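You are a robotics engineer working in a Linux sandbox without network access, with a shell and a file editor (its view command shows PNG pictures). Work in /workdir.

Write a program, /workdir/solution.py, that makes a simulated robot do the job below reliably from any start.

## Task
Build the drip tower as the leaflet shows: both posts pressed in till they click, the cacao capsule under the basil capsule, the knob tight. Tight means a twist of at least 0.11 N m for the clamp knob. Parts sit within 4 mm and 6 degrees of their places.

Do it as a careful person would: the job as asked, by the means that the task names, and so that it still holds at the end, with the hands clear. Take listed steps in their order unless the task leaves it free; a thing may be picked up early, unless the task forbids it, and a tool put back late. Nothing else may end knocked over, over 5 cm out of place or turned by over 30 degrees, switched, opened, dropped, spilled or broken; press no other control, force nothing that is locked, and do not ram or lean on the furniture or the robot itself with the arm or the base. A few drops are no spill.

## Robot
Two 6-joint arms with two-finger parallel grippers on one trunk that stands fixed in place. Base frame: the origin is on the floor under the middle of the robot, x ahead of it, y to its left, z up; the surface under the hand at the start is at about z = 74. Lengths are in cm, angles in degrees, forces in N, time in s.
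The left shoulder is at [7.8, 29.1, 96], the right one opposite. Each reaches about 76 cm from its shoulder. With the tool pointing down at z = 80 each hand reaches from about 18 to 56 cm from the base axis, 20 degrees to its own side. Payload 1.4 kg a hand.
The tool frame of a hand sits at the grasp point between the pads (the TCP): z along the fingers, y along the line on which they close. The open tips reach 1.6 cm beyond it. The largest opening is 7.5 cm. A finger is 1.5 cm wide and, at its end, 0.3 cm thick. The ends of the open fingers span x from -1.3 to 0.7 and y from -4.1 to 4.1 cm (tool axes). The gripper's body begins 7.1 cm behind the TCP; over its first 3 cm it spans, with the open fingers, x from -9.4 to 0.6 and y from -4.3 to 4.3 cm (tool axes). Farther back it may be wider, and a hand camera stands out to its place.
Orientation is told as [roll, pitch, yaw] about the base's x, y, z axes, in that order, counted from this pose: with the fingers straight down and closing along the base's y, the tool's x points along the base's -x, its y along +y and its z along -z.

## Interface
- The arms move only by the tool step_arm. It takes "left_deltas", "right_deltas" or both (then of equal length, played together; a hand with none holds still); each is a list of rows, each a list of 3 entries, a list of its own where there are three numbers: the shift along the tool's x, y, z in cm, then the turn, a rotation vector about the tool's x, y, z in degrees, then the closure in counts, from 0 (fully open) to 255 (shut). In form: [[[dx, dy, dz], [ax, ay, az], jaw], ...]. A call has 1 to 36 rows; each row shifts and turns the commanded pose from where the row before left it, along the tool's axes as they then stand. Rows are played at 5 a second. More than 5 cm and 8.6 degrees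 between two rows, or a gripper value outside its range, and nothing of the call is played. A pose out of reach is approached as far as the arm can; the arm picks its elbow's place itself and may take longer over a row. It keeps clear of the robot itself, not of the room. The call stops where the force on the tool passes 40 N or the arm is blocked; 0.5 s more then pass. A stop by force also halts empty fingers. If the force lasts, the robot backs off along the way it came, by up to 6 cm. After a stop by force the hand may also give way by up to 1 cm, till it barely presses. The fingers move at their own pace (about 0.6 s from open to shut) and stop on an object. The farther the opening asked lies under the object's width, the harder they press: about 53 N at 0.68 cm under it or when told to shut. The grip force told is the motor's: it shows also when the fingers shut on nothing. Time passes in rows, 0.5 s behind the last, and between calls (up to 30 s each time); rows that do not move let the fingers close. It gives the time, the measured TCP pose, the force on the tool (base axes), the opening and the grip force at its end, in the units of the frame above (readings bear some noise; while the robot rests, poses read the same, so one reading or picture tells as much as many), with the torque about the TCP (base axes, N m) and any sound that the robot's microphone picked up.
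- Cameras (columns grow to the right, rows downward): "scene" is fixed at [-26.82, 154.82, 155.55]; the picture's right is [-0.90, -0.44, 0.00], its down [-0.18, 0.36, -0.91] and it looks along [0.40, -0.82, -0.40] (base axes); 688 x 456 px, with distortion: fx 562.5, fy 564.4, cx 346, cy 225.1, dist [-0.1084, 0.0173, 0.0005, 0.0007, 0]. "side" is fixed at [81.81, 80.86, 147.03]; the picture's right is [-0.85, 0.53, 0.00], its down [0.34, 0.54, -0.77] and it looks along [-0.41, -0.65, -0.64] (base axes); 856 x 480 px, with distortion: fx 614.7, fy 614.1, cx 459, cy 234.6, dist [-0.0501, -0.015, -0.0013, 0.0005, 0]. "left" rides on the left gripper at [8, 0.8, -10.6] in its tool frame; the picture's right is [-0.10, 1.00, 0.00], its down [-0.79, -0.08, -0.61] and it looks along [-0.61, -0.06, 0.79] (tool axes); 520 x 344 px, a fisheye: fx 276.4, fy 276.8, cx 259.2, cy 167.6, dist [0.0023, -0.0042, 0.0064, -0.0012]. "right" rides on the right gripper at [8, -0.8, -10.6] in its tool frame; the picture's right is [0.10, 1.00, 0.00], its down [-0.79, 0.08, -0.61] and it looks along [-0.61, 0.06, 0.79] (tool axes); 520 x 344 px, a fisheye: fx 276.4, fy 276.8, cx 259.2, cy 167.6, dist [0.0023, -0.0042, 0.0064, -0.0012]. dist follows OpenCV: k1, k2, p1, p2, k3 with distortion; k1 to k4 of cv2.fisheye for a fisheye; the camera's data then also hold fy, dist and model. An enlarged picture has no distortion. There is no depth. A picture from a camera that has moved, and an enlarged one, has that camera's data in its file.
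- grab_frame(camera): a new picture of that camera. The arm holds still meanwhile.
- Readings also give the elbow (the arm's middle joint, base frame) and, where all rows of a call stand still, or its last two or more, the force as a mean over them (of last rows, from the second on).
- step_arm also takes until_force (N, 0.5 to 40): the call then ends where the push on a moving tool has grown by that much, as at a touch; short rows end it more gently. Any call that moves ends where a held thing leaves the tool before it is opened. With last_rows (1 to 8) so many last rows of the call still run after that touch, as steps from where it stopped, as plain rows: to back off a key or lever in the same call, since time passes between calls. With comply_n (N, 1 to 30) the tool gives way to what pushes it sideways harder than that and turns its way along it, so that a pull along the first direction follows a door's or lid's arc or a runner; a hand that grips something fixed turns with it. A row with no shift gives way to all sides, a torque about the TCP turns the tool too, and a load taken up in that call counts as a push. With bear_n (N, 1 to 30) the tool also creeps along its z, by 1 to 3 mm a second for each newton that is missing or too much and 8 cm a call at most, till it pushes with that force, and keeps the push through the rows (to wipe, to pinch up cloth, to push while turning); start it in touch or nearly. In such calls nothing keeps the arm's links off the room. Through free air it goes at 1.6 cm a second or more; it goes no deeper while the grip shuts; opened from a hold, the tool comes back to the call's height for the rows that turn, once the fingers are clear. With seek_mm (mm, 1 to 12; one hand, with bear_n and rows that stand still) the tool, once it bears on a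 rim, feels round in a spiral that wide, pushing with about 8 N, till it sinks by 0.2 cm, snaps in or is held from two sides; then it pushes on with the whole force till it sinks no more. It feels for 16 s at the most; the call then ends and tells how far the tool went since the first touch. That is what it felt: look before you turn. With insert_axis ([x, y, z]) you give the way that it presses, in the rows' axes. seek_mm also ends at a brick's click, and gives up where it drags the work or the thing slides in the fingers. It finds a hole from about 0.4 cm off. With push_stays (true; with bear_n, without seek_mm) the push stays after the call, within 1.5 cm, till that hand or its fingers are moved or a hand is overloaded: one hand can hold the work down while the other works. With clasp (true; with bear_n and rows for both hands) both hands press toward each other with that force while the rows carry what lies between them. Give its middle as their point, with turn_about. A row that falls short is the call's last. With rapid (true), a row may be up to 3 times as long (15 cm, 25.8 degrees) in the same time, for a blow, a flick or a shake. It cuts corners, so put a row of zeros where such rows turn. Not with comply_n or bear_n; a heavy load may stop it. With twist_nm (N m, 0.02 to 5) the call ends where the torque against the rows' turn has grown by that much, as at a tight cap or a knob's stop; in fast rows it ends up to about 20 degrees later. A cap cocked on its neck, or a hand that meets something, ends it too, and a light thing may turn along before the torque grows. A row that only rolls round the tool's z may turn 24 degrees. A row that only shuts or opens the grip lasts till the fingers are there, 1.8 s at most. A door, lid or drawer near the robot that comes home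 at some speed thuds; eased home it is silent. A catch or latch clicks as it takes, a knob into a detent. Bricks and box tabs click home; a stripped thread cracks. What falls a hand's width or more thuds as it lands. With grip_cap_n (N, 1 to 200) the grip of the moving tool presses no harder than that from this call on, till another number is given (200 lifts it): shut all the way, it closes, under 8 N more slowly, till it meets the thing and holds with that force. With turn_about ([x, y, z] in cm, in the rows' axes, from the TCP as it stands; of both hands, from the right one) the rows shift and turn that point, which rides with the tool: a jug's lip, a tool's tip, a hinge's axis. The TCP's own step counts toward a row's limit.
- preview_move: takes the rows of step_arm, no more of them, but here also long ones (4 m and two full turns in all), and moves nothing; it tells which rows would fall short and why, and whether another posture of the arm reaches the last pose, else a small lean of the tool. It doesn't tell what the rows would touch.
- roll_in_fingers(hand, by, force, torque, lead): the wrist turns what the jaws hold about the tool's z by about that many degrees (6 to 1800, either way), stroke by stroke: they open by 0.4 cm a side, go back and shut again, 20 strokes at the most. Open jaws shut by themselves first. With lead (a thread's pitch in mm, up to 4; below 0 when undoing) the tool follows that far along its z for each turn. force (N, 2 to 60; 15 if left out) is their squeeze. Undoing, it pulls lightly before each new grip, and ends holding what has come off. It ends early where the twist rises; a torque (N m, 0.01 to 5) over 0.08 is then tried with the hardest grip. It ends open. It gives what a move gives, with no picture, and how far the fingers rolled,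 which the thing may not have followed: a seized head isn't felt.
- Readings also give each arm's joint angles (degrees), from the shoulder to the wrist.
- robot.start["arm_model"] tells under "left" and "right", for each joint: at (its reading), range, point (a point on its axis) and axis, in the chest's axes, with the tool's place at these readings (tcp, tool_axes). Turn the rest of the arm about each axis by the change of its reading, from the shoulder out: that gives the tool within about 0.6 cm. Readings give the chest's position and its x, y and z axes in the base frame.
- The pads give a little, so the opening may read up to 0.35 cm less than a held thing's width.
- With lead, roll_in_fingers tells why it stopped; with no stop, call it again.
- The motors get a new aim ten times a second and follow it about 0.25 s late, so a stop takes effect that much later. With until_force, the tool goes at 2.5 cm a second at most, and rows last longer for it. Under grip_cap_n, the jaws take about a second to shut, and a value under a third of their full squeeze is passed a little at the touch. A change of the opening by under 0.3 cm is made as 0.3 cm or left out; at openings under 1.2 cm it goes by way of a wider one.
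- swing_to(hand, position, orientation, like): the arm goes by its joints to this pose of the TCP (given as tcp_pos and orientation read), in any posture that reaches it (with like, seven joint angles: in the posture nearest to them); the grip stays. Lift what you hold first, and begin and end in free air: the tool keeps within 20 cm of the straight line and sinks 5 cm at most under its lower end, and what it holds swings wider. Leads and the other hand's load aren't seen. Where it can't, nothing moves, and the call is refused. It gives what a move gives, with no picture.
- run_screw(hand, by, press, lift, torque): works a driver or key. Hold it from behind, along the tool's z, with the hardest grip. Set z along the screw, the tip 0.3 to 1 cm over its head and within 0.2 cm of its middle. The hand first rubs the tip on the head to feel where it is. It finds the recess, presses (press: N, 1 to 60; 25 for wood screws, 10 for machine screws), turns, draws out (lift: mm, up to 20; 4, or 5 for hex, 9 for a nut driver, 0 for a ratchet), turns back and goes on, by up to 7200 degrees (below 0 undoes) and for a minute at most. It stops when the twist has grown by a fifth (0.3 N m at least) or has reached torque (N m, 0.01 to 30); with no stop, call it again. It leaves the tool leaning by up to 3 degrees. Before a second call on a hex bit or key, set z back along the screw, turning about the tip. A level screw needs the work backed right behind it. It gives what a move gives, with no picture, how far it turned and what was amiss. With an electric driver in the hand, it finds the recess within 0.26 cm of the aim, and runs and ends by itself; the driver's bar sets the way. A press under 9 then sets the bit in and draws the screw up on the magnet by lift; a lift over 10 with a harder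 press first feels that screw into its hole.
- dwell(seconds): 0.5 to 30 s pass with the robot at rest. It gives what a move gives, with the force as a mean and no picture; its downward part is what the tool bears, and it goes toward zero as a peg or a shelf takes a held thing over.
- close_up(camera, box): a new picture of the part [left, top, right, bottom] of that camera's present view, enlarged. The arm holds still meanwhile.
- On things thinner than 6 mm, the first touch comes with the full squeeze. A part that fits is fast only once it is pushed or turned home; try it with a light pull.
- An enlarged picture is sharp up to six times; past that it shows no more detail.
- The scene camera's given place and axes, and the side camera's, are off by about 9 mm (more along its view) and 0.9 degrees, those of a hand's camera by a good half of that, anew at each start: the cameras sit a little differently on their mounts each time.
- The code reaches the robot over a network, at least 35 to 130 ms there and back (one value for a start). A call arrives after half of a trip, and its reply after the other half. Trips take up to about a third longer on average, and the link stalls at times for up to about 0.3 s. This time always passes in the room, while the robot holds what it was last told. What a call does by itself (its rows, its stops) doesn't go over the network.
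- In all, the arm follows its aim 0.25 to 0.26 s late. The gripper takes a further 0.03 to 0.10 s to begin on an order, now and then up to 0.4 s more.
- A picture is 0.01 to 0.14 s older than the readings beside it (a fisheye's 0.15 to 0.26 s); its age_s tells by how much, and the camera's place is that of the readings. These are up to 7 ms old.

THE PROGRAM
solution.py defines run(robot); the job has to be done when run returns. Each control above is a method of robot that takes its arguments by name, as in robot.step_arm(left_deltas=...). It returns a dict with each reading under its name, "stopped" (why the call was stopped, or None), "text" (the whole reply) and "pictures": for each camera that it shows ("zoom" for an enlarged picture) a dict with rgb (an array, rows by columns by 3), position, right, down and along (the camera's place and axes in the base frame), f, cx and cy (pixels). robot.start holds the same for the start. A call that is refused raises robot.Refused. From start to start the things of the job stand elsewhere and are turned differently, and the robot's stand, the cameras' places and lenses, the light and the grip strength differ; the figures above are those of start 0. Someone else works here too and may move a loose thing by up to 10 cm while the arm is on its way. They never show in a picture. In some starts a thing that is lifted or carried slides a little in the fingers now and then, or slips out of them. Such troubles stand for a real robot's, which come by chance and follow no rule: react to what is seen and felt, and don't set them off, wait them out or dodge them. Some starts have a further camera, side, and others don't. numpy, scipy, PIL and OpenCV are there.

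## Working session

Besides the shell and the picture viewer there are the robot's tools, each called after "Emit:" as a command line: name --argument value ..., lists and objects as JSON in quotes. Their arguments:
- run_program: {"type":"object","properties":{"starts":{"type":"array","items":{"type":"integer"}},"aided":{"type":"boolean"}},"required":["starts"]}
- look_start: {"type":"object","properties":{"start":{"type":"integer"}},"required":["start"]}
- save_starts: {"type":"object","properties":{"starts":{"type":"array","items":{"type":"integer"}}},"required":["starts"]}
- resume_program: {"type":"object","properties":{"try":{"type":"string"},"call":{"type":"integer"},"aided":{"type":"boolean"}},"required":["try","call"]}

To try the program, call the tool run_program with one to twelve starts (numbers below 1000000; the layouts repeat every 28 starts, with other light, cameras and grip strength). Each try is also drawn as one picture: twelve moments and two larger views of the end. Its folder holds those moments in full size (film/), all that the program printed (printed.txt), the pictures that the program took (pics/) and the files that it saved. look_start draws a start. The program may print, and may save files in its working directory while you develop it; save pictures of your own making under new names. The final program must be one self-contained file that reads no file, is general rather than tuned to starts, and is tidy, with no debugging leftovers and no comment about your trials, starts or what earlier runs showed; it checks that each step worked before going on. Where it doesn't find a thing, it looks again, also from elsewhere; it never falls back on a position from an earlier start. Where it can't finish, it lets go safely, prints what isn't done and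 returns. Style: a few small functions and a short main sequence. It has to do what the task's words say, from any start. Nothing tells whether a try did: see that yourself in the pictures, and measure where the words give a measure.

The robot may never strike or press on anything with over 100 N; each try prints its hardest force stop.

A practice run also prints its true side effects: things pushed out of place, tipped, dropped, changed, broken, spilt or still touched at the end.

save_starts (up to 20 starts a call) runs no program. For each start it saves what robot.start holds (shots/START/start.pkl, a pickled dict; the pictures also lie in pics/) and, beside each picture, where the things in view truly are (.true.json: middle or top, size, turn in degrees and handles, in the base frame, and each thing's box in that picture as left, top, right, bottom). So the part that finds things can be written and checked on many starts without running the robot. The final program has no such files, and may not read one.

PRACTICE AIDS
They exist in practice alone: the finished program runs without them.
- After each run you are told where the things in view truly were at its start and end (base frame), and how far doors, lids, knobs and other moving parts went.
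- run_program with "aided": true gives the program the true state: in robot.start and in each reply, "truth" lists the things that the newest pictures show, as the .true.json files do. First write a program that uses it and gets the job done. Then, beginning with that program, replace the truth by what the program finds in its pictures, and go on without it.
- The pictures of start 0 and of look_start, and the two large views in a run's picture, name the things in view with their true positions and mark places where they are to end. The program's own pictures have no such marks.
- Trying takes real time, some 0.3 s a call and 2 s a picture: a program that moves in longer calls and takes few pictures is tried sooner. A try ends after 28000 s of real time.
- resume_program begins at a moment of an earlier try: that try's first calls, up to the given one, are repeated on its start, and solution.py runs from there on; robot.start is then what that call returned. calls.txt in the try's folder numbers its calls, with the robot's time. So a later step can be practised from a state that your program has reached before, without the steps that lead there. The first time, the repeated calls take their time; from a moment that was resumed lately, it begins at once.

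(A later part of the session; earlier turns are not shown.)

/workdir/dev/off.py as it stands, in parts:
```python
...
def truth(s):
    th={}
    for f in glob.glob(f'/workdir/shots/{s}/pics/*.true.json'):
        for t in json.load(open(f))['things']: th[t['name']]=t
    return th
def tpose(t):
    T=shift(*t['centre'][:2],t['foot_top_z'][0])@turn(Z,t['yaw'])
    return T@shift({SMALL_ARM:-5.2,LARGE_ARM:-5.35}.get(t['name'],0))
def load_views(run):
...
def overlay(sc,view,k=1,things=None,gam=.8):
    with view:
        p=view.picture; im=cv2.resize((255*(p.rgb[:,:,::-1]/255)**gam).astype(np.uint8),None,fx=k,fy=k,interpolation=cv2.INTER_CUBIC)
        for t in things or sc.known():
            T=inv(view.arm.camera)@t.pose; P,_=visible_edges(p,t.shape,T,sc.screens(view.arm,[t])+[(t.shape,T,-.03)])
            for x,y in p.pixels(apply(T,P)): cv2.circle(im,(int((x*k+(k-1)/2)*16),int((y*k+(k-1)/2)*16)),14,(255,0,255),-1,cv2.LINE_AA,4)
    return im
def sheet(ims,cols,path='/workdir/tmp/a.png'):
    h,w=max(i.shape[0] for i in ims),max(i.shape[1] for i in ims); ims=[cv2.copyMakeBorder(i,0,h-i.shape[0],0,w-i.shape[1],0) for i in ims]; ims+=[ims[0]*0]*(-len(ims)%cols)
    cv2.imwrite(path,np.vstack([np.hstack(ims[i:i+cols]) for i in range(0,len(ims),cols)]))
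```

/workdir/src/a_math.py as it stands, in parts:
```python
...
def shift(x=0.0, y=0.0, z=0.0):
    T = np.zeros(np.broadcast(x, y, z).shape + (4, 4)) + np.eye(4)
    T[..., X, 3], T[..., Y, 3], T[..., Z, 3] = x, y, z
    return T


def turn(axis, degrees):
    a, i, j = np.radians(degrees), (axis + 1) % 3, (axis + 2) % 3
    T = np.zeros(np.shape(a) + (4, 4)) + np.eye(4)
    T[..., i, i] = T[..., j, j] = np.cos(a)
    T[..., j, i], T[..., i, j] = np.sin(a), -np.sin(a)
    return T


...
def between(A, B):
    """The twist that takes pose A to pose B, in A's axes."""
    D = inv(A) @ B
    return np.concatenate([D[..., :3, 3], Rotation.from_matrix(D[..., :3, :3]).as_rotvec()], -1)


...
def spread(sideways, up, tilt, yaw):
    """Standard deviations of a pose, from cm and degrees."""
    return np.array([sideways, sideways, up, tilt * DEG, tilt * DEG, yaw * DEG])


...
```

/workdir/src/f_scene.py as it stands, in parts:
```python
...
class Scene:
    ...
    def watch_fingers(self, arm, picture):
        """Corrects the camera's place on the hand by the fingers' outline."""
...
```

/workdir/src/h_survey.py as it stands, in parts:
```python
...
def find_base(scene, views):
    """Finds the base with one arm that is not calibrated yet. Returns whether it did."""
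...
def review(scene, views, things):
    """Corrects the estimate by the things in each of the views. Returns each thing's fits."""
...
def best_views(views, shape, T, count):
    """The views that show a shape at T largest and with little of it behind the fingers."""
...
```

```bash
cd /workdir/src; cat g_arm.py h_survey.py; cd ../dev; cat lib.py rec.py off.py t6.py; cat ../solution.py
```

```text
# ---------------------------------------------------------------- moving an arm

TRAVEL = np.array([.8, .8, .6, .45, .35, .22])        # cm of the hand's travel per degree of each joint
STIFFNESS = np.array([90, 90, 90, 13, 10, 10]) * DEG  # N m per degree
FULL_OPENING = 7.5


class Dropped(Trouble):
    """What the hand held has left it."""


class Arm(ArmModel):
    def __init__(self, robot, scene, name):
        super().__init__(scene.belief, 1 if name == 'left' else -1)
        self.robot, self.scene, self.name, self.opening, self.bias = robot, scene, name, FULL_OPENING, np.zeros(6)
        self.random = np.random.default_rng(0)
        scene.arms.append(self)
        self.read(robot.start)
        self.command = self.q

    @property
    def other(self):
        return next(arm for arm in self.scene.arms if arm is not self)

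    @property
    def held(self):
        return next((thing for thing in self.scene.known() if thing.holder is self), None)

    @property
    def home(self):
        return shift(30, 47 * self.side, 102) @ pointing(30 * self.side, 20)

    def read(self, reply):
        R = Rotation.from_euler('xyz', reply[self.name + '_orientation'], degrees=True).as_matrix()
        self.read_pose(pose(R, reply[self.name + '_tcp_pos']) @ pointing(0, 0))
        self.width, self.squeeze = reply[self.name + '_gripper_width'], reply[self.name + '_finger_force']

    def read_pose(self, T):
        q = solve_joints(self.side, inv(shoulder(self.side)) @ T)
        if np.isfinite(q).all():
            self.set_joints(q)

    def play(self, path, **options):
        """Sends the joint readings of path as rows. Returns the last reply."""
        jaw = int(round(255 * (1 - np.clip(self.opening / FULL_OPENING, 0, 1))))
        for first in range(0, len(path), 36):
            chunk = np.vstack([self.command, path[first:first + 36]])
            tools = links(self.side, chunk)[:, 6]
            rows = [[d[:3].tolist(), np.degrees(d[3:]).tolist(), jaw] for d in between(tools[:-1], tools[1:])]
            reply = self.robot.step_arm(**{self.name + '_deltas': rows}, **options)
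            for arm in self.scene.arms:
                arm.read(reply)
            self.command = chunk[-1]
            if reply['stopped']:
                self.command, self.bias = self.q, np.zeros(6)
                raise (Dropped if 'left the tool' in reply['stopped'] else Trouble)(reply['stopped'])
        return reply

    def pace(self, a, b, step):
        """Rows from a to b that start and end gently; the fastest moves the hand by about step."""
        tools = links(self.side, np.linspace(a, b, 9))[:, 6]
        moves = between(tools[:-1], tools[1:])
        length = 8 * max(norm(moves[:, :3], axis=1).max(), norm(moves[:, 3:], axis=1).max() / DEG / 2)
        count = int(np.ceil(1.3 * length / step + 1e-6))
        u = np.arange(1, count + 1) / count
        return a + np.outer(u - .3 * np.sin(2 * np.pi * u) / (2 * np.pi), b - a)

    def move_joints(self, *corners_, step=3.5, **options):
        ends = [self.command, *corners_]
        return self.play(np.vstack([self.pace(a, b, step) for a, b in zip(ends, ends[1:])]), **options)

    def slide(self, T, step=1.0):
        """Moves the tool straight to T."""
        start = self.pose
        d = between(start, T)
        count = int(np.ceil(max(norm(d[:3]), norm(d[3:]) / DEG / 3) / 2 + 1e-6))
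        path = self.joints_for(np.array([start @ twist(d * k / count) for k in range(1, count + 1)]))
        if joint_room(path).min() < 0:
            raise Trouble('out of reach')
        self.move_joints(*(path + self.bias), step=step)

    def settle(self, T, tolerance=.05, tries=5):
        """Leads the command until the soft joints have brought the tool to T. Only for free air."""
        for _ in range(tries):
            error = between(self.pose, T)
            if norm(error[:3]) < tolerance and norm(error[3:]) < 8 * tolerance * DEG:
                return
            goal = self.joints_for(T)
            if joint_room(goal) < 0:
                raise Trouble('out of reach')
            command = self.command + goal - self.q
            self.bias = (command - goal).clip(-1.5, 1.5)
            self.move_joints(goal + self.bias)

    def set_opening(self, opening, **options):
        self.opening = opening
        self.play(self.command[None], **options)

    def balls(self, q, width):
        frames = self.frames(q)
        return np.concatenate([carry(frames[..., 6, :, :], gripper_balls(width)),
                               carry(frames[..., 2, :, :], FOREARM_BALLS)], -2)

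    def room(self, q, obstacles):
        """The clearance of the arm and its load at the postures q."""
        widths = {round(self.width, 1)} | (set() if self.held else {self.opening})
        balls = [self.balls(q, width) for width in widths]
        if self.held:
            balls.append(carry(self.tool_at(q) @ self.held.T, as_balls(self.held.shape.skin)))
        return clearance(np.concatenate(balls, -2), obstacles)

    def route(self, goal, margin):
        """Corners of a way to the posture goal that keeps a margin, except close to its ends."""
        obstacles, ends = self.scene.obstacles(self), np.array([self.q, goal])
        moves = [(shift(z=up), back) for up in (3, 8, 15, 24) for back in (0, 5, 13)]
        tools = [lift @ shift(*-back * outward) @ T for T in self.tool_at(ends) for lift, back in moves
                 for outward in [np.r_[(T - self.root.T)[:2, 3] / norm((T - self.root.T)[:2, 3]), 0]]]
        near = self.joints_for(np.array(tools + [self.home]))
        near = near[joint_room(near) > 2]
        mixed = self.random.dirichlet(np.full(len(near), .05), 40) @ near + self.random.normal(0, 9, (40, 6))
        vias = np.vstack([near, mixed[joint_room(mixed) > 2]])
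        nodes = np.vstack([ends, vias[self.room(vias, obstacles) > margin]])
        costs = norm((nodes[:, None] - nodes) * TRAVEL, axis=2) + 3
        tight, checked = self.room(ends, obstacles), set()
        while True:
            total, previous = dijkstra(costs, indices=1, return_predecessors=True)
            if not np.isfinite(total[0]):
                return None
            way = [0]
            while way[-1] != 1:
                way.append(previous[way[-1]])
            for a, b in set(zip(way, way[1:])) - checked:
                q = np.linspace(nodes[a], nodes[b], int(costs[a, b] / 1.2))
                need = np.min(tight - .15 + .08 * margin * norm((q[:, None] - ends) * TRAVEL, axis=2), 1)
                if (self.room(q, obstacles) < np.minimum(need, margin)).any():
                    costs[a, b] = costs[b, a] = np.inf
                    break
                checked.add((a, b))
            else:
                return nodes[way[1:]]

    def travel(self, T):
        """Moves the tool to T round all that is known."""
        goal = self.joints_for(T)
        if joint_room(goal) < 0:
            raise Trouble('out of reach')
        for margin in (3, 2, 1.2):
            way = self.route(goal, margin)
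            if way is not None:
                self.bias = np.zeros(6)
                return self.move_joints(*way[:-1], way[-1], way[-1])
        raise Trouble('no free way')

    def snap(self, box=None):
        """A view from the hand's camera, of all it sees or enlarged from a box."""
        reply = (self.robot.grab_frame(camera=self.name) if box is None else
                 self.robot.close_up(camera=self.name, box=[int(b) for b in box]))
        data = next(iter(reply['pictures'].values()))
        axes = Rotation.from_matrix(np.c_[data['right'], data['down'], data['along']]).as_matrix()
        self.read_pose(pose(axes, data['position']) @ inv(camera_mount(self.side)))
        return View(self, as_picture(data), self.scene.arms)


# ---------------------------------------------------------------- finding the things

SURVEY = [  # swing from the shoulder (outward), distance from it, height, the tool's turn beyond the swing, its tilt
    (28, 26, 96, 10, -4), (-5, 23, 94, -25, -10), (-45, 28, 96, 15, -3), (-48, 40, 100, 25, 8), (-30, 47, 100, -15, 18),
    (-22, 36, 101, 0, 14), (-8, 46, 99, 22, 15), (8, 36, 100, -15, 12), (20, 44, 100, -5, 16)]
UPPER_HALVES = (30, 0, 280, 230), (240, 0, 490, 230)
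WHOLE_TABLE = (16, -64), (88, 72)
RACK_PLACES = {FUNNEL: (FUNNEL_RACK, shift(z=3.6)), LONG_POST: (POST_RACK, shift(-6.5, 0, 2.4)),
               SHORT_POST: (POST_RACK, shift(z=2.45)), NEEDLE: (POST_RACK, shift(6.6, 0, .5))}
YAWS = {BASE: range(0, 360, 5), FUNNEL_RACK: range(0, 360, 4), POST_RACK: range(0, 180, 4),
        SMALL_ARM: range(0, 360, 6), LARGE_ARM: range(0, 360, 6)}


class TopView:
    """What several views show of level planes over a region of the table."""
    CELL = .2

    def __init__(self, views, region):
        self.origin = np.array(region[0], float)
        self.cells = (np.subtract(region[1], region[0]) / self.CELL / 8).astype(int) * 8
        self.sources, self.fields, self.evidences = [(v.picture, v.camera, v.free) for v in views], {}, {}

    def place(self, row, column):
        return self.origin + self.CELL * np.array([row, column])

    def planes(self, height):
        """For each view, the plane at this height as an image (rows along x), and how much each cell counts."""
        grid = np.moveaxis(np.mgrid[3.5:self.cells[0]:8, 3.5:self.cells[1]:8], 0, -1) * self.CELL + self.origin
        points = np.dstack([grid, np.full(grid.shape[:2], TABLE + height)])
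        for picture, camera, free in self.sources:
            seen = apply(inv(camera), points)
            maps = np.dstack([picture.pixels(seen), 1 / (1 + (norm(seen, axis=2) / 40) ** 6)]).astype(np.float32)
            u, v, weight = cv2.split(cv2.resize(maps, tuple(self.cells[::-1])))
            yield cv2.remap(picture.smooth, u, v, cv2.INTER_LINEAR), weight * cv2.remap(free, u, v, cv2.INTER_NEAREST)

    def field(self, height):
        if height not in self.fields:
            total, weights = 0, .15
            for image, weight in self.planes(height):
                total, weights = total + edge_field(image) * weight[..., None], weights + weight
            self.fields[height] = cv2.GaussianBlur(total / weights[..., None], (0, 0), .8)
        return self.fields[height]

    def evidence(self, height, direction):
        """How clearly each cell shows a level edge in one of twelve directions; with a margin of 32 cm."""
        if (height, direction) not in self.evidences:
            angle = direction * np.pi / 6
            along = self.field(height) @ np.float32([np.cos(angle), -np.sin(angle)])
            self.evidences[height, direction] = np.pad(along, 160)
        return self.evidences[height, direction]

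    def candidates(self, shape, yaws, count):
        """The poses on the table at which an upright shape's level edges show best."""
        level = np.abs(shape.directions[:, Z]) < .01
        points, directions = shape.points[level], shape.directions[level]
        stride, scores = 1 if len(yaws) == 1 else 2, []
        for yaw in yaws:
            spots, tangents = apply(turn(Z, yaw), points), apply(turn(Z, yaw), directions)
            bins = np.round(np.arctan2(tangents[:, Y], tangents[:, X]) * 12 / np.pi).astype(int) % 12
            starts = np.round(spots[:, :2] / self.CELL).astype(int) + 160
            scores.append(sum(self.evidence(round(z * 4) / 4, b)[i:i + self.cells[0]:stride, j:j + self.cells[1]:stride]
                              for (i, j), z, b in list(zip(starts, spots[:, Z], bins))[::stride]))
        best, which = np.max(scores, 0), np.argmax(scores, 0)
        rows, columns = np.nonzero(best == cv2.dilate(best, np.ones((11, 11), np.uint8)))
        order = np.argsort(-best[rows, columns])[:count]
        return [shift(*self.place(stride * i, stride * j), TABLE) @ turn(Z, yaws[which[i, j]])
                for i, j in zip(rows[order], columns[order])]


def survey(arm):
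    """Views of the arm's side of the table: from each place a whole picture and two enlarged ones."""
    whole, enlarged = [], []
    for swing, distance, height, extra, tilt in SURVEY:
        place = shoulder(arm.side) @ turn(Z, swing * arm.side) @ shift(distance, 0, height - 96)
        arm.travel(place @ pointing(extra * arm.side, tilt))
        whole.append(arm.snap())
        enlarged += [arm.snap(box) for box in UPPER_HALVES]
    arm.travel(arm.home)
    return whole, enlarged


def wood_patches(view):
    """Poses for the base where a view shows a red-brown patch of about its size."""
    top = TopView([view], WHOLE_TABLE)
    image, weight = next(top.planes(2.95))
    tint = np.log(image[..., 0] + 5) - np.log(image[..., 2] + 5)
    wood = (tint > np.percentile(tint[weight > .1], 35) + .45) & (weight > .02)
    wood = cv2.morphologyEx(wood.astype(np.uint8), cv2.MORPH_OPEN, np.ones((9, 9), np.uint8))
    for contour in cv2.findContours(wood, cv2.RETR_EXTERNAL, cv2.CHAIN_APPROX_SIMPLE)[0]:
        middle, sides, angle = cv2.minAreaRect(contour[..., ::-1].copy())
        short, long = np.sort(sides) * top.CELL
        if 8 < short < 16 and 14 < long < 27:
            for yaw in np.array([0, 180]) + angle + 90 * (sides[0] < sides[1]):
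                yield shift(*top.place(*middle), TABLE) @ turn(Z, yaw)


def find_base(scene, views):
    """Finds the base with one arm that is not calibrated yet. Returns whether it did."""
    base, fits = scene[BASE], []
    for view in views:
        for T in wood_patches(view):
            with view:
                guess, prior = inv(view.arm.camera) @ T, np.diag(spread(1.2, 2, 4, 4) ** 2)
                fit = Fit(view.picture, base.shape, guess, prior, scene.screens(view.arm, [base]))
            if fit.score > .65 and fit.count > 100 and (not base.known or abs(wrap(heading(T) - heading(base.T))) < 45):
                fits.append((fit.score ** 3 * fit.count, fit, view, T))
    if fits:
        _, fit, view, T = max(fits, key=lambda entry: entry[0])
        with view:
            if not base.known:
                base.put(T, spread(20, 0, 0, 30))
            scene.absorb(view.arm, base, fit)
    return bool(fits)


def review(scene, views, things):
    """Corrects the estimate by the things in each of the views. Returns each thing's fits."""
    fits = {thing: [] for thing in things}
    for view in views:
        with view:
            for thing, fit in scene.watch(view.arm, view.picture, things).items():
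                fits[thing].append(fit)
    return fits


def tints(picture, pixels):
    """How much more red than green, and green than blue, the pixels are."""
    return -np.diff(np.log(picture.sample(pixels[None])[0] + 8), axis=1)


def table_tint(views):
    points = np.moveaxis(np.mgrid[30:60:2, -45:55:2, TABLE:TABLE + 1], 0, -1).reshape(-1, 3)
    samples = []
    for view in views:
        pixels = view.picture.pixels(apply(inv(view.camera), points))
        samples.append(tints(view.picture, pixels)[view.picture.shows(pixels) & (pixels[:, Y] < 120)])
    return np.median(np.vstack(samples), 0)


def best_views(views, shape, T, count):
    """The views that show a shape at T largest and with little of it behind the fingers."""
    worth = []
    for view in views:
        points = apply(inv(view.camera) @ T, shape.skin)
        pixels = view.picture.pixels(points)
        column, row = pixels[view.picture.shows(pixels)].astype(int).T
        worth.append((view.free[row, column].sum() / len(points)) ** 2 * view.picture.focal[0] ** .5 / norm(points[0]))
    return [views[i] for i in np.argsort(worth)[::-1][:count] if worth[i] > .25 * max(worth)]


def judge(scene, views, thing, T, sigma):
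    """How well the views bear out that the thing is at about T."""
    thing.put(T, sigma)
    scores, colours = [], []
    for view in best_views(views, thing.shape, T, 4):
        with view:
            fit = scene.fit(view.arm, view.picture, thing)
            if fit.count >= 10:
                scores.append((fit.score, fit.count))
                colours.append(np.median(tints(view.picture, view.picture.pixels(apply(fit.T, PATCHES[thing.name]))), 0) - view.arm.grey)
    thing.known = False
    return (np.average(np.array(scores)[:, 0], weights=np.array(scores)[:, 1]), np.median(colours, 0)) if scores else (0, np.zeros(2))

PATCHES = {FLASK: ring(1.5, 3), GLASS: ring(2.8, 3.4), RESERVOIR: ring(3.1, 3.2), FILTER: ring(1.5, .43), CACAO: ring(1.3, 2.1), BASIL: ring(1.3, 2.1),
 SPREADER: ring(1.6, 1.58), LID: ring(1.6, 1.5), KNOB: ring(.8, 2.48), SMALL_ARM: ring(3.1, .9, ARM_REACH), LARGE_ARM: ring(3.4, .9, ARM_REACH), FUNNEL_RACK: ring(3.6, 4.45, -18.8), POST_RACK: ring(2,4.47,6.6)}
"""dev: load the src modules into one namespace (file names kept for tracebacks)"""
import glob, sys, types, os
def load(root='/workdir/src'):
    m=types.ModuleType('tower'); sys.modules['tower']=m
    for f in sorted(glob.glob(root+'/[a-z]_*.py')): exec(compile(open(f).read(),f,'exec'),m.__dict__)
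    return m
"""dev: recorder / replayer of robot replies"""
import pickle, cv2, numpy as np, time, os
def pack(r):
    r=dict(r)
    if r.get('pictures'): r['pictures']={k:{**p,'rgb':cv2.imencode('.png',p['rgb'],[cv2.IMWRITE_PNG_COMPRESSION,1])[1]} for k,p in r['pictures'].items()}
    return r
def unpack(r):
    r=dict(r)
    if r.get('pictures'): r['pictures']={k:{**p,'rgb':cv2.imdecode(p['rgb'],1)} for k,p in r['pictures'].items()}
    return r
class Recorder:
    def __init__(s,robot,path='calls.pkl'):
        s.robot,s.start,s.Refused,s.n,s.last=robot,robot.start,robot.Refused,0,robot.start; s.f=open(path,'wb'); pickle.dump(('start',{},pack(robot.start)),s.f); s.truth={}; s.note(robot.start)
    def note(s,r):
        for t in r.get('truth') or []: s.truth[t['name']]=t
    def __getattr__(s,name):
        if name.startswith('_'): raise AttributeError(name)
        def call(**kw):
            r=getattr(s.robot,name)(**kw); s.n+=1; s.last=r; s.note(r); pickle.dump((name,kw,pack(r)),s.f); s.f.flush(); return r
        return call
def calls(run):
    f=open(run+'/calls.pkl','rb'); out=[]
    while True:
        try: out.append(pickle.load(f))
        except (EOFError,pickle.UnpicklingError): return out
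class End(BaseException): pass
class Replay:
    class Refused(Exception): pass
    def __init__(s,run,n=0,stop=10**9):
        s.log=calls(run); s.start=s.last=unpack(s.log[0][2]); s.n=n; s.stop=min(stop,len(s.log)-1); s.truth={}; s.note(s.start)
    note=Recorder.note
    def __getattr__(s,name):
        if name.startswith('_'): raise AttributeError(name)
        def call(**kw):
            if s.n>=s.stop: raise End('end')
            s.n+=1; k,a,r=s.log[s.n]
            if k!=name: raise End(f'diverged at {s.n}: {k} recorded, {name} asked')
            s.last=unpack(r); s.note(r); return s.last
        return call
import sys,time,pickle,glob; sys.path.insert(0,'/workdir/dev')
import lib,rec,numpy as np,cv2,json
np.set_printoptions(precision=2,suppress=True,linewidth=200)
m=lib.load(); globals().update({k:v for k,v in m.__dict__.items() if not k.startswith('__')})
def truth(s):
    th={}
    for f in glob.glob(f'/workdir/shots/{s}/pics/*.true.json'):
        for t in json.load(open(f))['things']: th[t['name']]=t
    return th
def tpose(t):
    T=shift(*t['centre'][:2],t['foot_top_z'][0])@turn(Z,t['yaw'])
    return T@shift({SMALL_ARM:-5.2,LARGE_ARM:-5.35}.get(t['name'],0))
def load_views(run):
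    log=rec.calls(run)
    class R:
        start=rec.unpack(log[0][2])
        def grab_frame(**k): return R.r
        close_up=grab_frame
    sc=Scene(); arms={n:Arm(R,sc,n) for n in('left','right')}; whole=[]; enl=[]
    for k,a,r in log[1:]:
        if k=='step_arm':
            for x in sc.arms: x.read(r)
        else: R.r=rec.unpack(r); (whole if k=='grab_frame' else enl).append(arms[a['camera']].snap())
    return sc,whole,enl,{t['name']:t for t in R.start['truth']}
def overlay(sc,view,k=1,things=None,gam=.8):
    with view:
        p=view.picture; im=cv2.resize((255*(p.rgb[:,:,::-1]/255)**gam).astype(np.uint8),None,fx=k,fy=k,interpolation=cv2.INTER_CUBIC)
        for t in things or sc.known():
            T=inv(view.arm.camera)@t.pose; P,_=visible_edges(p,t.shape,T,sc.screens(view.arm,[t])+[(t.shape,T,-.03)])
            for x,y in p.pixels(apply(T,P)): cv2.circle(im,(int((x*k+(k-1)/2)*16),int((y*k+(k-1)/2)*16)),14,(255,0,255),-1,cv2.LINE_AA,4)
    return im
def sheet(ims,cols,path='/workdir/tmp/a.png'):
    h,w=max(i.shape[0] for i in ims),max(i.shape[1] for i in ims); ims=[cv2.copyMakeBorder(i,0,h-i.shape[0],0,w-i.shape[1],0) for i in ims]; ims+=[ims[0]*0]*(-len(ims)%cols)
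    cv2.imwrite(path,np.vstack([np.hstack(ims[i:i+cols]) for i in range(0,len(ims),cols)]))
from off import *
res={}
for run in sys.argv[1:]:
    sc,whole,enl,tr=load_views('../runs/'+run); t=time.time()
    for a in sc.arms:
        vs=[v for v in whole if v.arm is a]
        for v in vs[:2]:
            with v: sc.watch_fingers(a,v.picture)
        find_base(sc,vs)
    base=sc[BASE]
    for k in range(2): review(sc,whole,[base])
    for a in sc.arms: a.grey=table_tint([v for v in whole if v.arm is a])
    top=TopView(whole,WHOLE_TABLE); G=tpose(tr[BASE])@inv(base.T)
    for n in SHAPES:
        if n in RACK_PLACES or n==BASE: continue
        c=top.candidates(SHAPES[n],YAWS.get(n,[0]),12); T=tpose(tr[{FUNNEL_RACK:FUNNEL,POST_RACK:SHORT_POST}.get(n,n)]); d=np.array([norm((G@x-T)[:2,3]) for x in c])
        J=[judge(sc,enl+whole,sc[n],x,spread(.3,0,0,3)) for x in c]; good=[J[i] for i in np.flatnonzero(d<1)]; i=max(np.flatnonzero(d>1),key=lambda i:J[i][0])
        near=min(tr,key=lambda k:norm((G@c[i])[:2,3]-tr[k]['centre'][:2])); dd=norm((G@c[i])[:2,3]-tr[near]['centre'][:2])
        res.setdefault(n,[]).append((f'{good[0][0]:.2f}({good[0][1][0]:.2f},{good[0][1][1]:.2f})' if good else 'miss')+f'/{J[i][0]:.2f}'+(near.split()[-1][:3] if dd<6 else '-'))
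    print(time.time()-t)
for n,v in res.items(): print(n[:10].ljust(10),*[x.ljust(25) for x in v])
import sys; sys.path.insert(0,'/workdir/dev')
import lib, rec, pickle
m=lib.load()
def run(robot):
    robot=rec.Recorder(robot); scene=m.Scene(); L,R=(m.Arm(robot,scene,n) for n in('left','right'))
    R.travel(R.home); m.survey(L); m.survey(R)
    import numpy as np; a=R; D=[]; rng=np.random.default_rng(1)
    W=m.shift(40,15*a.side,92)@m.pointing(-25*a.side,30); a.travel(W); q0=a.command.copy()
    for k in range(30):
        q=a.joints_for(m.shift(*rng.normal(0,.1,3))@W) if k>=12 else q0+np.array([1,1,1,1,1,1])*[0,.1,.2,.3,.4,.5,.4,.3,.2,.1,0,-.1][k]
        row=[q]
        for j in range(3): r=a.play(q[None]); row.append(a.q)
        D.append(row)
    pickle.dump(np.array(D),open('steps.pkl','wb'))
```

View /workdir/start0/pics/000_side.png

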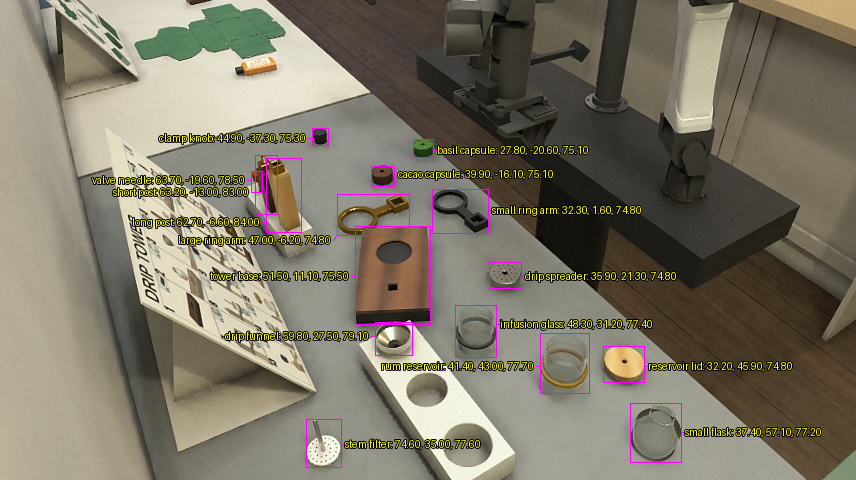

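```bash
cd /workdir/dev; cat layouts.py; python3 layouts.py >/dev/null 2>&1; ls -la ../tmp | head -30; python3 -c "
from off import *
for s in range(20):
    t=truth(s); b=t[BASE]; print(s, np.array(b['centre'][:2]), round(b['yaw']), end=' | ')
print(); print(truth(0)[BASE]); print(truth(0)[KNOB])
"
```

```text
from parts0 import *
import json,glob
def truth(s):
    th={}
    for f in glob.glob(f'/workdir/shots/{s}/pics/*.true.json'):
        for t in json.load(open(f))['things']: th[t['name']]=t
    return th
if __name__=='__main__':
  S=shapes(pickle.load(open('ba.pkl','rb'))[0]); ims=[]; k=3.6
  for s in range(20):
    B=bodies(truth(s)); im=np.full((int(72*k),int(125*k),3),235,np.uint8); px=lambda X:np.c_[(68-X[:,1])*k,(86-X[:,0])*k].astype(np.int32)
    for x in(20,30,40,50,60,70,80): cv2.line(im,*map(tuple,px(np.array([[x,70],[x,-60]])).tolist()),(215,215,215))
    cv2.line(im,*map(tuple,px(np.array([[10,0],[90,0]])).tolist()),(215,215,215))
    for y in(30,-30): cv2.circle(im,tuple(px(np.array([[6,y]]))[0].tolist()),int(48*k),(200,170,120))
    for n in list(S)[::-1]:
        P=apply(B[n],S[n].P); c={'tower base':(40,90,170),'basil capsule':(0,160,0),'large ring arm':(0,170,220),'rum reservoir':(0,170,220),'small flask':(200,120,0),'stem filter':(200,0,200)}.get(n,(90,90,90))
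        for u in px(P): cv2.circle(im,tuple(u.tolist()),1,c,-1)
    cv2.putText(im,str(s),(4,16),0,.6,(0,0,255),2); im[-1]=0; im[:,-1]=0; ims.append(im)
  cv2.imwrite('../tmp/a.png',np.vstack([np.hstack(ims[i:i+4]) for i in range(0,20,4)]))
total 25352
drwxr-xr-x 2 agent agent    4096 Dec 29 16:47 .
drwxr-xr-x 9 agent agent    4096 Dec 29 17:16 ..
-rw-r--r-- 1 agent agent  251600 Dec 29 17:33 a.png
-rw-r--r-- 1 agent agent 2074590 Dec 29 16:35 b.png
-rw-r--r-- 1 agent agent 2119279 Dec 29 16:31 m_left_0.png
-rw-r--r-- 1 agent agent 2219564 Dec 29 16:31 m_left_1.png
-rw-r--r-- 1 agent agent 2889767 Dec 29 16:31 m_scene_0.png
-rw-r--r-- 1 agent agent 2618292 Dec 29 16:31 m_scene_1.png
-rw-r--r-- 1 agent agent 2730931 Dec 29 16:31 m_side_0.png
-rw-r--r-- 1 agent agent 2710053 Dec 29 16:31 m_side_1.png
-rw-r--r-- 1 agent agent 4222518 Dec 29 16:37 scene.png
-rw-r--r-- 1 agent agent 4089304 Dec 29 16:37 side.png
-rw-r--r-- 1 agent agent    3768 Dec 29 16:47 t15.txt
-rw-r--r-- 1 agent agent    3767 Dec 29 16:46 t4.txt
0 [51.5 11.1] -119 | 1 [48.4  6.6] -167 | 2 [53.5  5.1] -89 | 3 [43.7  1.6] -82 | 4 [54.6  4.5] -173 | 5 [55.   5.7] 102 | 6 [49.3 10.6] 176 | 7 [70.7  6. ] -88 | 8 [56.4 -2.9] -180 | 9 [32.5 14.3] 179 | 10 [63.1  3.8] 22 | 11 [54.2  6.3] -84 | 12 [53.7 14.7] 91 | 13 [47.2  6.9] 98 | 14 [55.8 -3.6] -138 | 15 [52.   2.2] 75 | 16 [46.9 14.9] -85 | 17 [41.1  6.1] -49 | 18 [53.1  0.2] -105 | 19 [39.2 -2.5] -39 | 
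{'name': 'tower base', 'centre': [51.5, 11.1, 75.5], 'size': [20.0, 11.6, 3.0], 'yaw': -119.0, 'tilt': 0, 'foot_top_z': [74.0, 77.0], 'box': [195, 129, 314, 228]}
{'name': 'clamp knob', 'centre': [44.9, -37.3, 75.3], 'size': [3.2, 3.2, 2.6], 'yaw': -165.0, 'tilt': 0, 'foot_top_z': [74.0, 76.6], 'box': [8, 146, 25, 165]}
```

View /workdir/tmp/a.png

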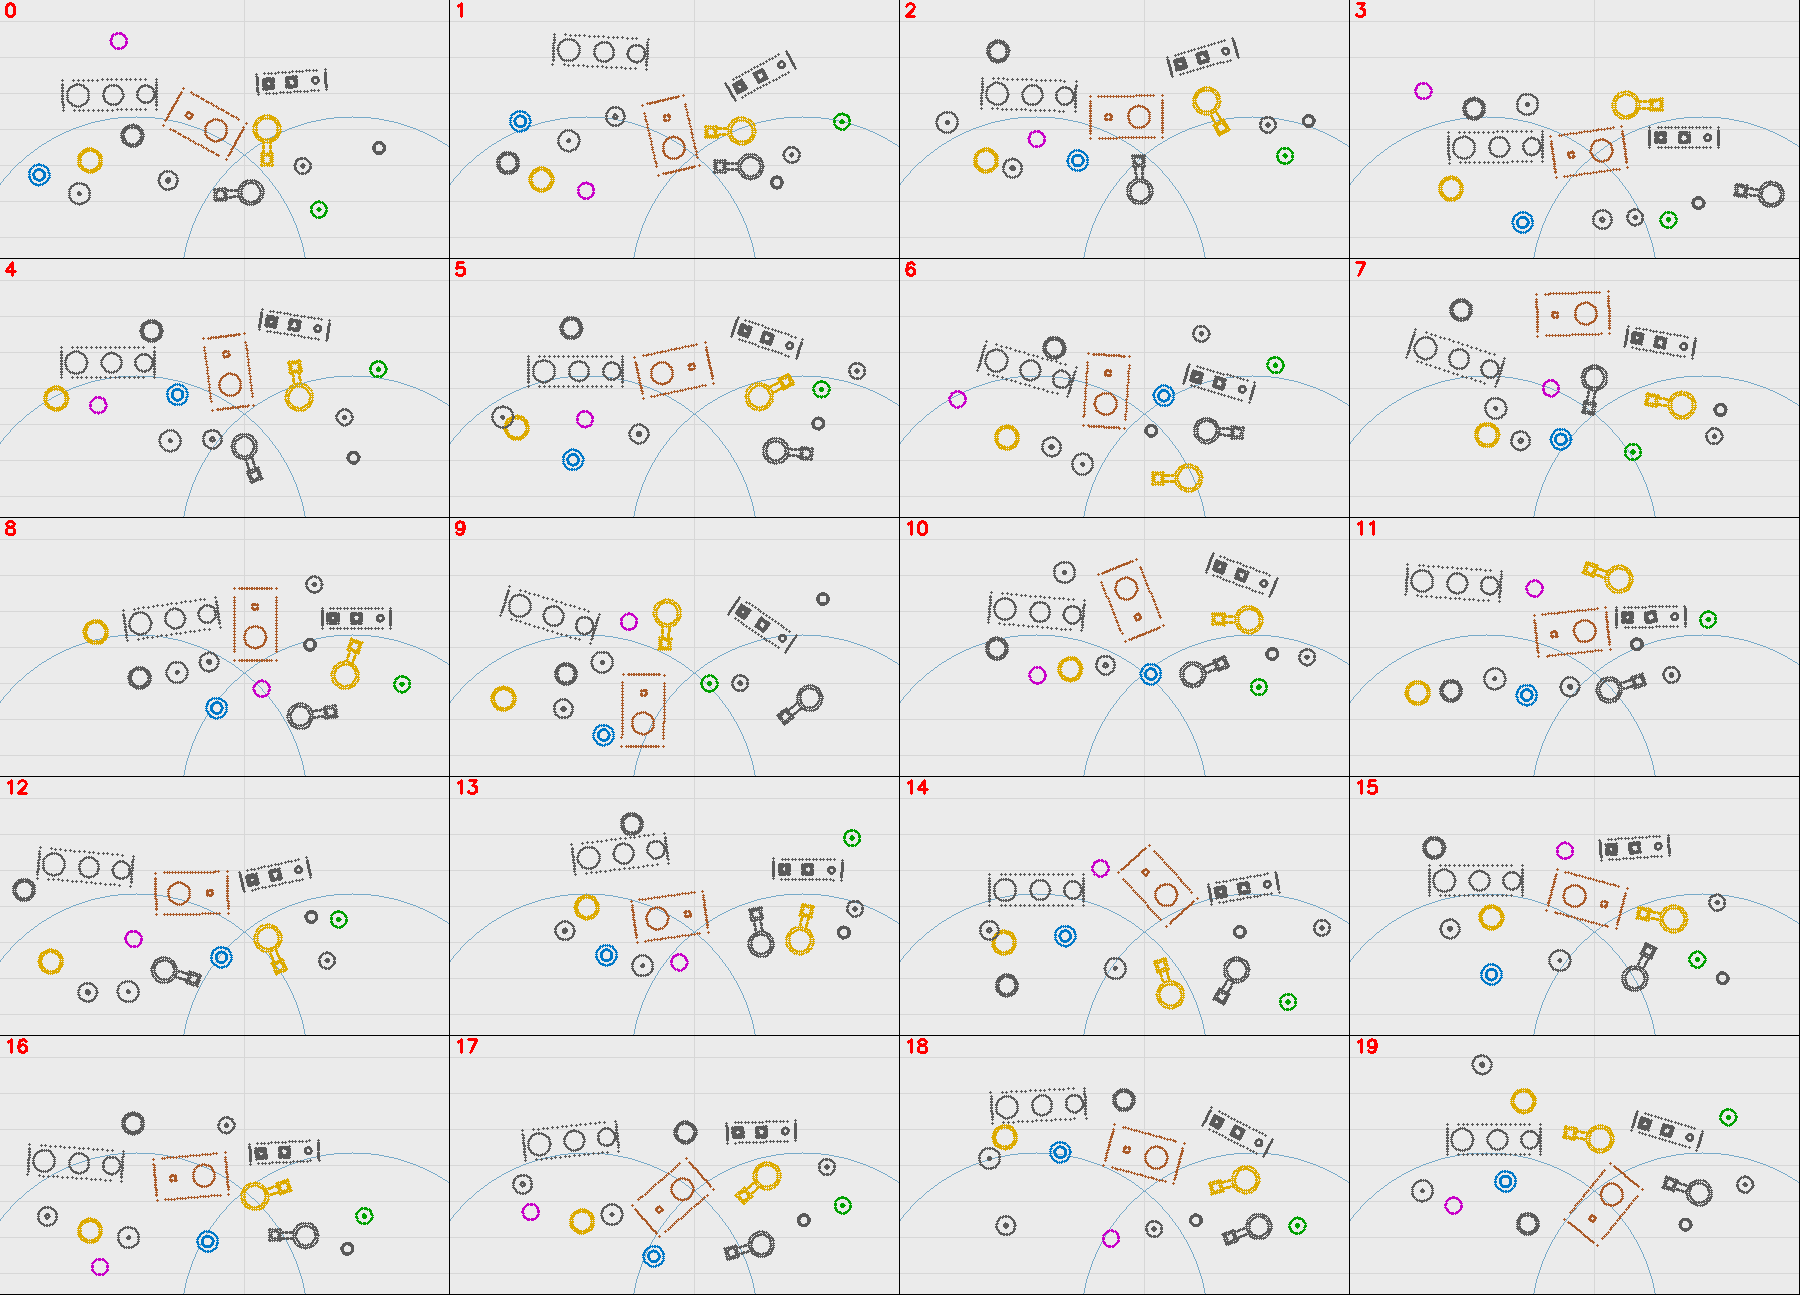

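```bash
cd /workdir/dev; cat > t7.py <<'E'
from off import *
ims=[]
for run in ['011_start5','012_start0']:
    sc,whole,enl,tr=load_views('../runs/'+run)
    for a in sc.arms:
        vs=[v for v in whole if v.arm is a]
        for v in vs[:2]:
            with v: sc.watch_fingers(a,v.picture)
        find_base(sc,vs)
    base=sc[BASE]
    for k in range(2): review(sc,whole,[base])
    G=tpose(tr[BASE])@inv(base.T)
    d=np.subtract(tr[NEEDLE]['centre'],tr[LONG_POST]['centre'])
    T=inv(G)@shift(*tr[SHORT_POST]['centre'][:2],74)@turn(Z,np.degrees(np.arctan2(d[1],d[0])))
    r=sc[POST_RACK]; r.put(T,spread(.3,0,0,2))
    ps=[sc[n] for n in(LONG_POST,SHORT_POST,NEEDLE)]
    for p in ps: p.put(T@RACK_PLACES[p.name][1],spread(.15,.1,1.5,4),like=r)
    vs=best_views(enl,r.shape,T,4)
    f=review(sc,vs,[r]+ps); f=review(sc,vs,[r]+ps)
    print({t.name:[round(x.score,2) for x in v] for t,v in f.items()},[between(r.T,p.T) for p in ps])
    ims+=[overlay(sc,v,1) for v in vs[:3]]
sheet(ims,3)
E
python3 t7.py
```

```text
{'post rack': [np.float64(0.97), np.float64(1.01), np.float64(0.94), np.float64(0.96)], 'long post': [np.float64(0.93), np.float64(0.85), np.float64(0.97), np.float64(0.92)], 'short post': [np.float64(0.93), np.float64(0.99), np.float64(0.96), np.float64(0.93)], 'valve needle': [np.float64(0.98), np.float64(0.99), np.float64(0.98), np.float64(0.97)]} [array([-6.48,  0.01,  2.46,  0.01,  0.  ,  0.  ]), array([-0.  ,  0.  ,  2.46,  0.  ,  0.01, -0.  ]), array([ 6.52,  0.06,  0.48, -0.  ,  0.03, -0.  ])]
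{'post rack': [np.float64(0.96), np.float64(0.99), np.float64(0.88), np.float64(0.95)], 'long post': [np.float64(0.88), np.float64(0.83), np.float64(0.9), np.float64(0.85)], 'short post': [np.float64(0.92), np.float64(0.96), np.float64(0.86), np.float64(0.86)], 'valve needle': [np.float64(0.97), np.float64(0.96), 0.0, np.float64(0.95)]} [array([-6.48,  0.  ,  2.43, -0.  ,  0.  , -0.  ]), array([0.01, 0.04, 2.46, 0.  , 0.  , 0.  ]), array([ 6.56,  0.07,  0.51,  0.  ,  0.02, -0.  ])]
```

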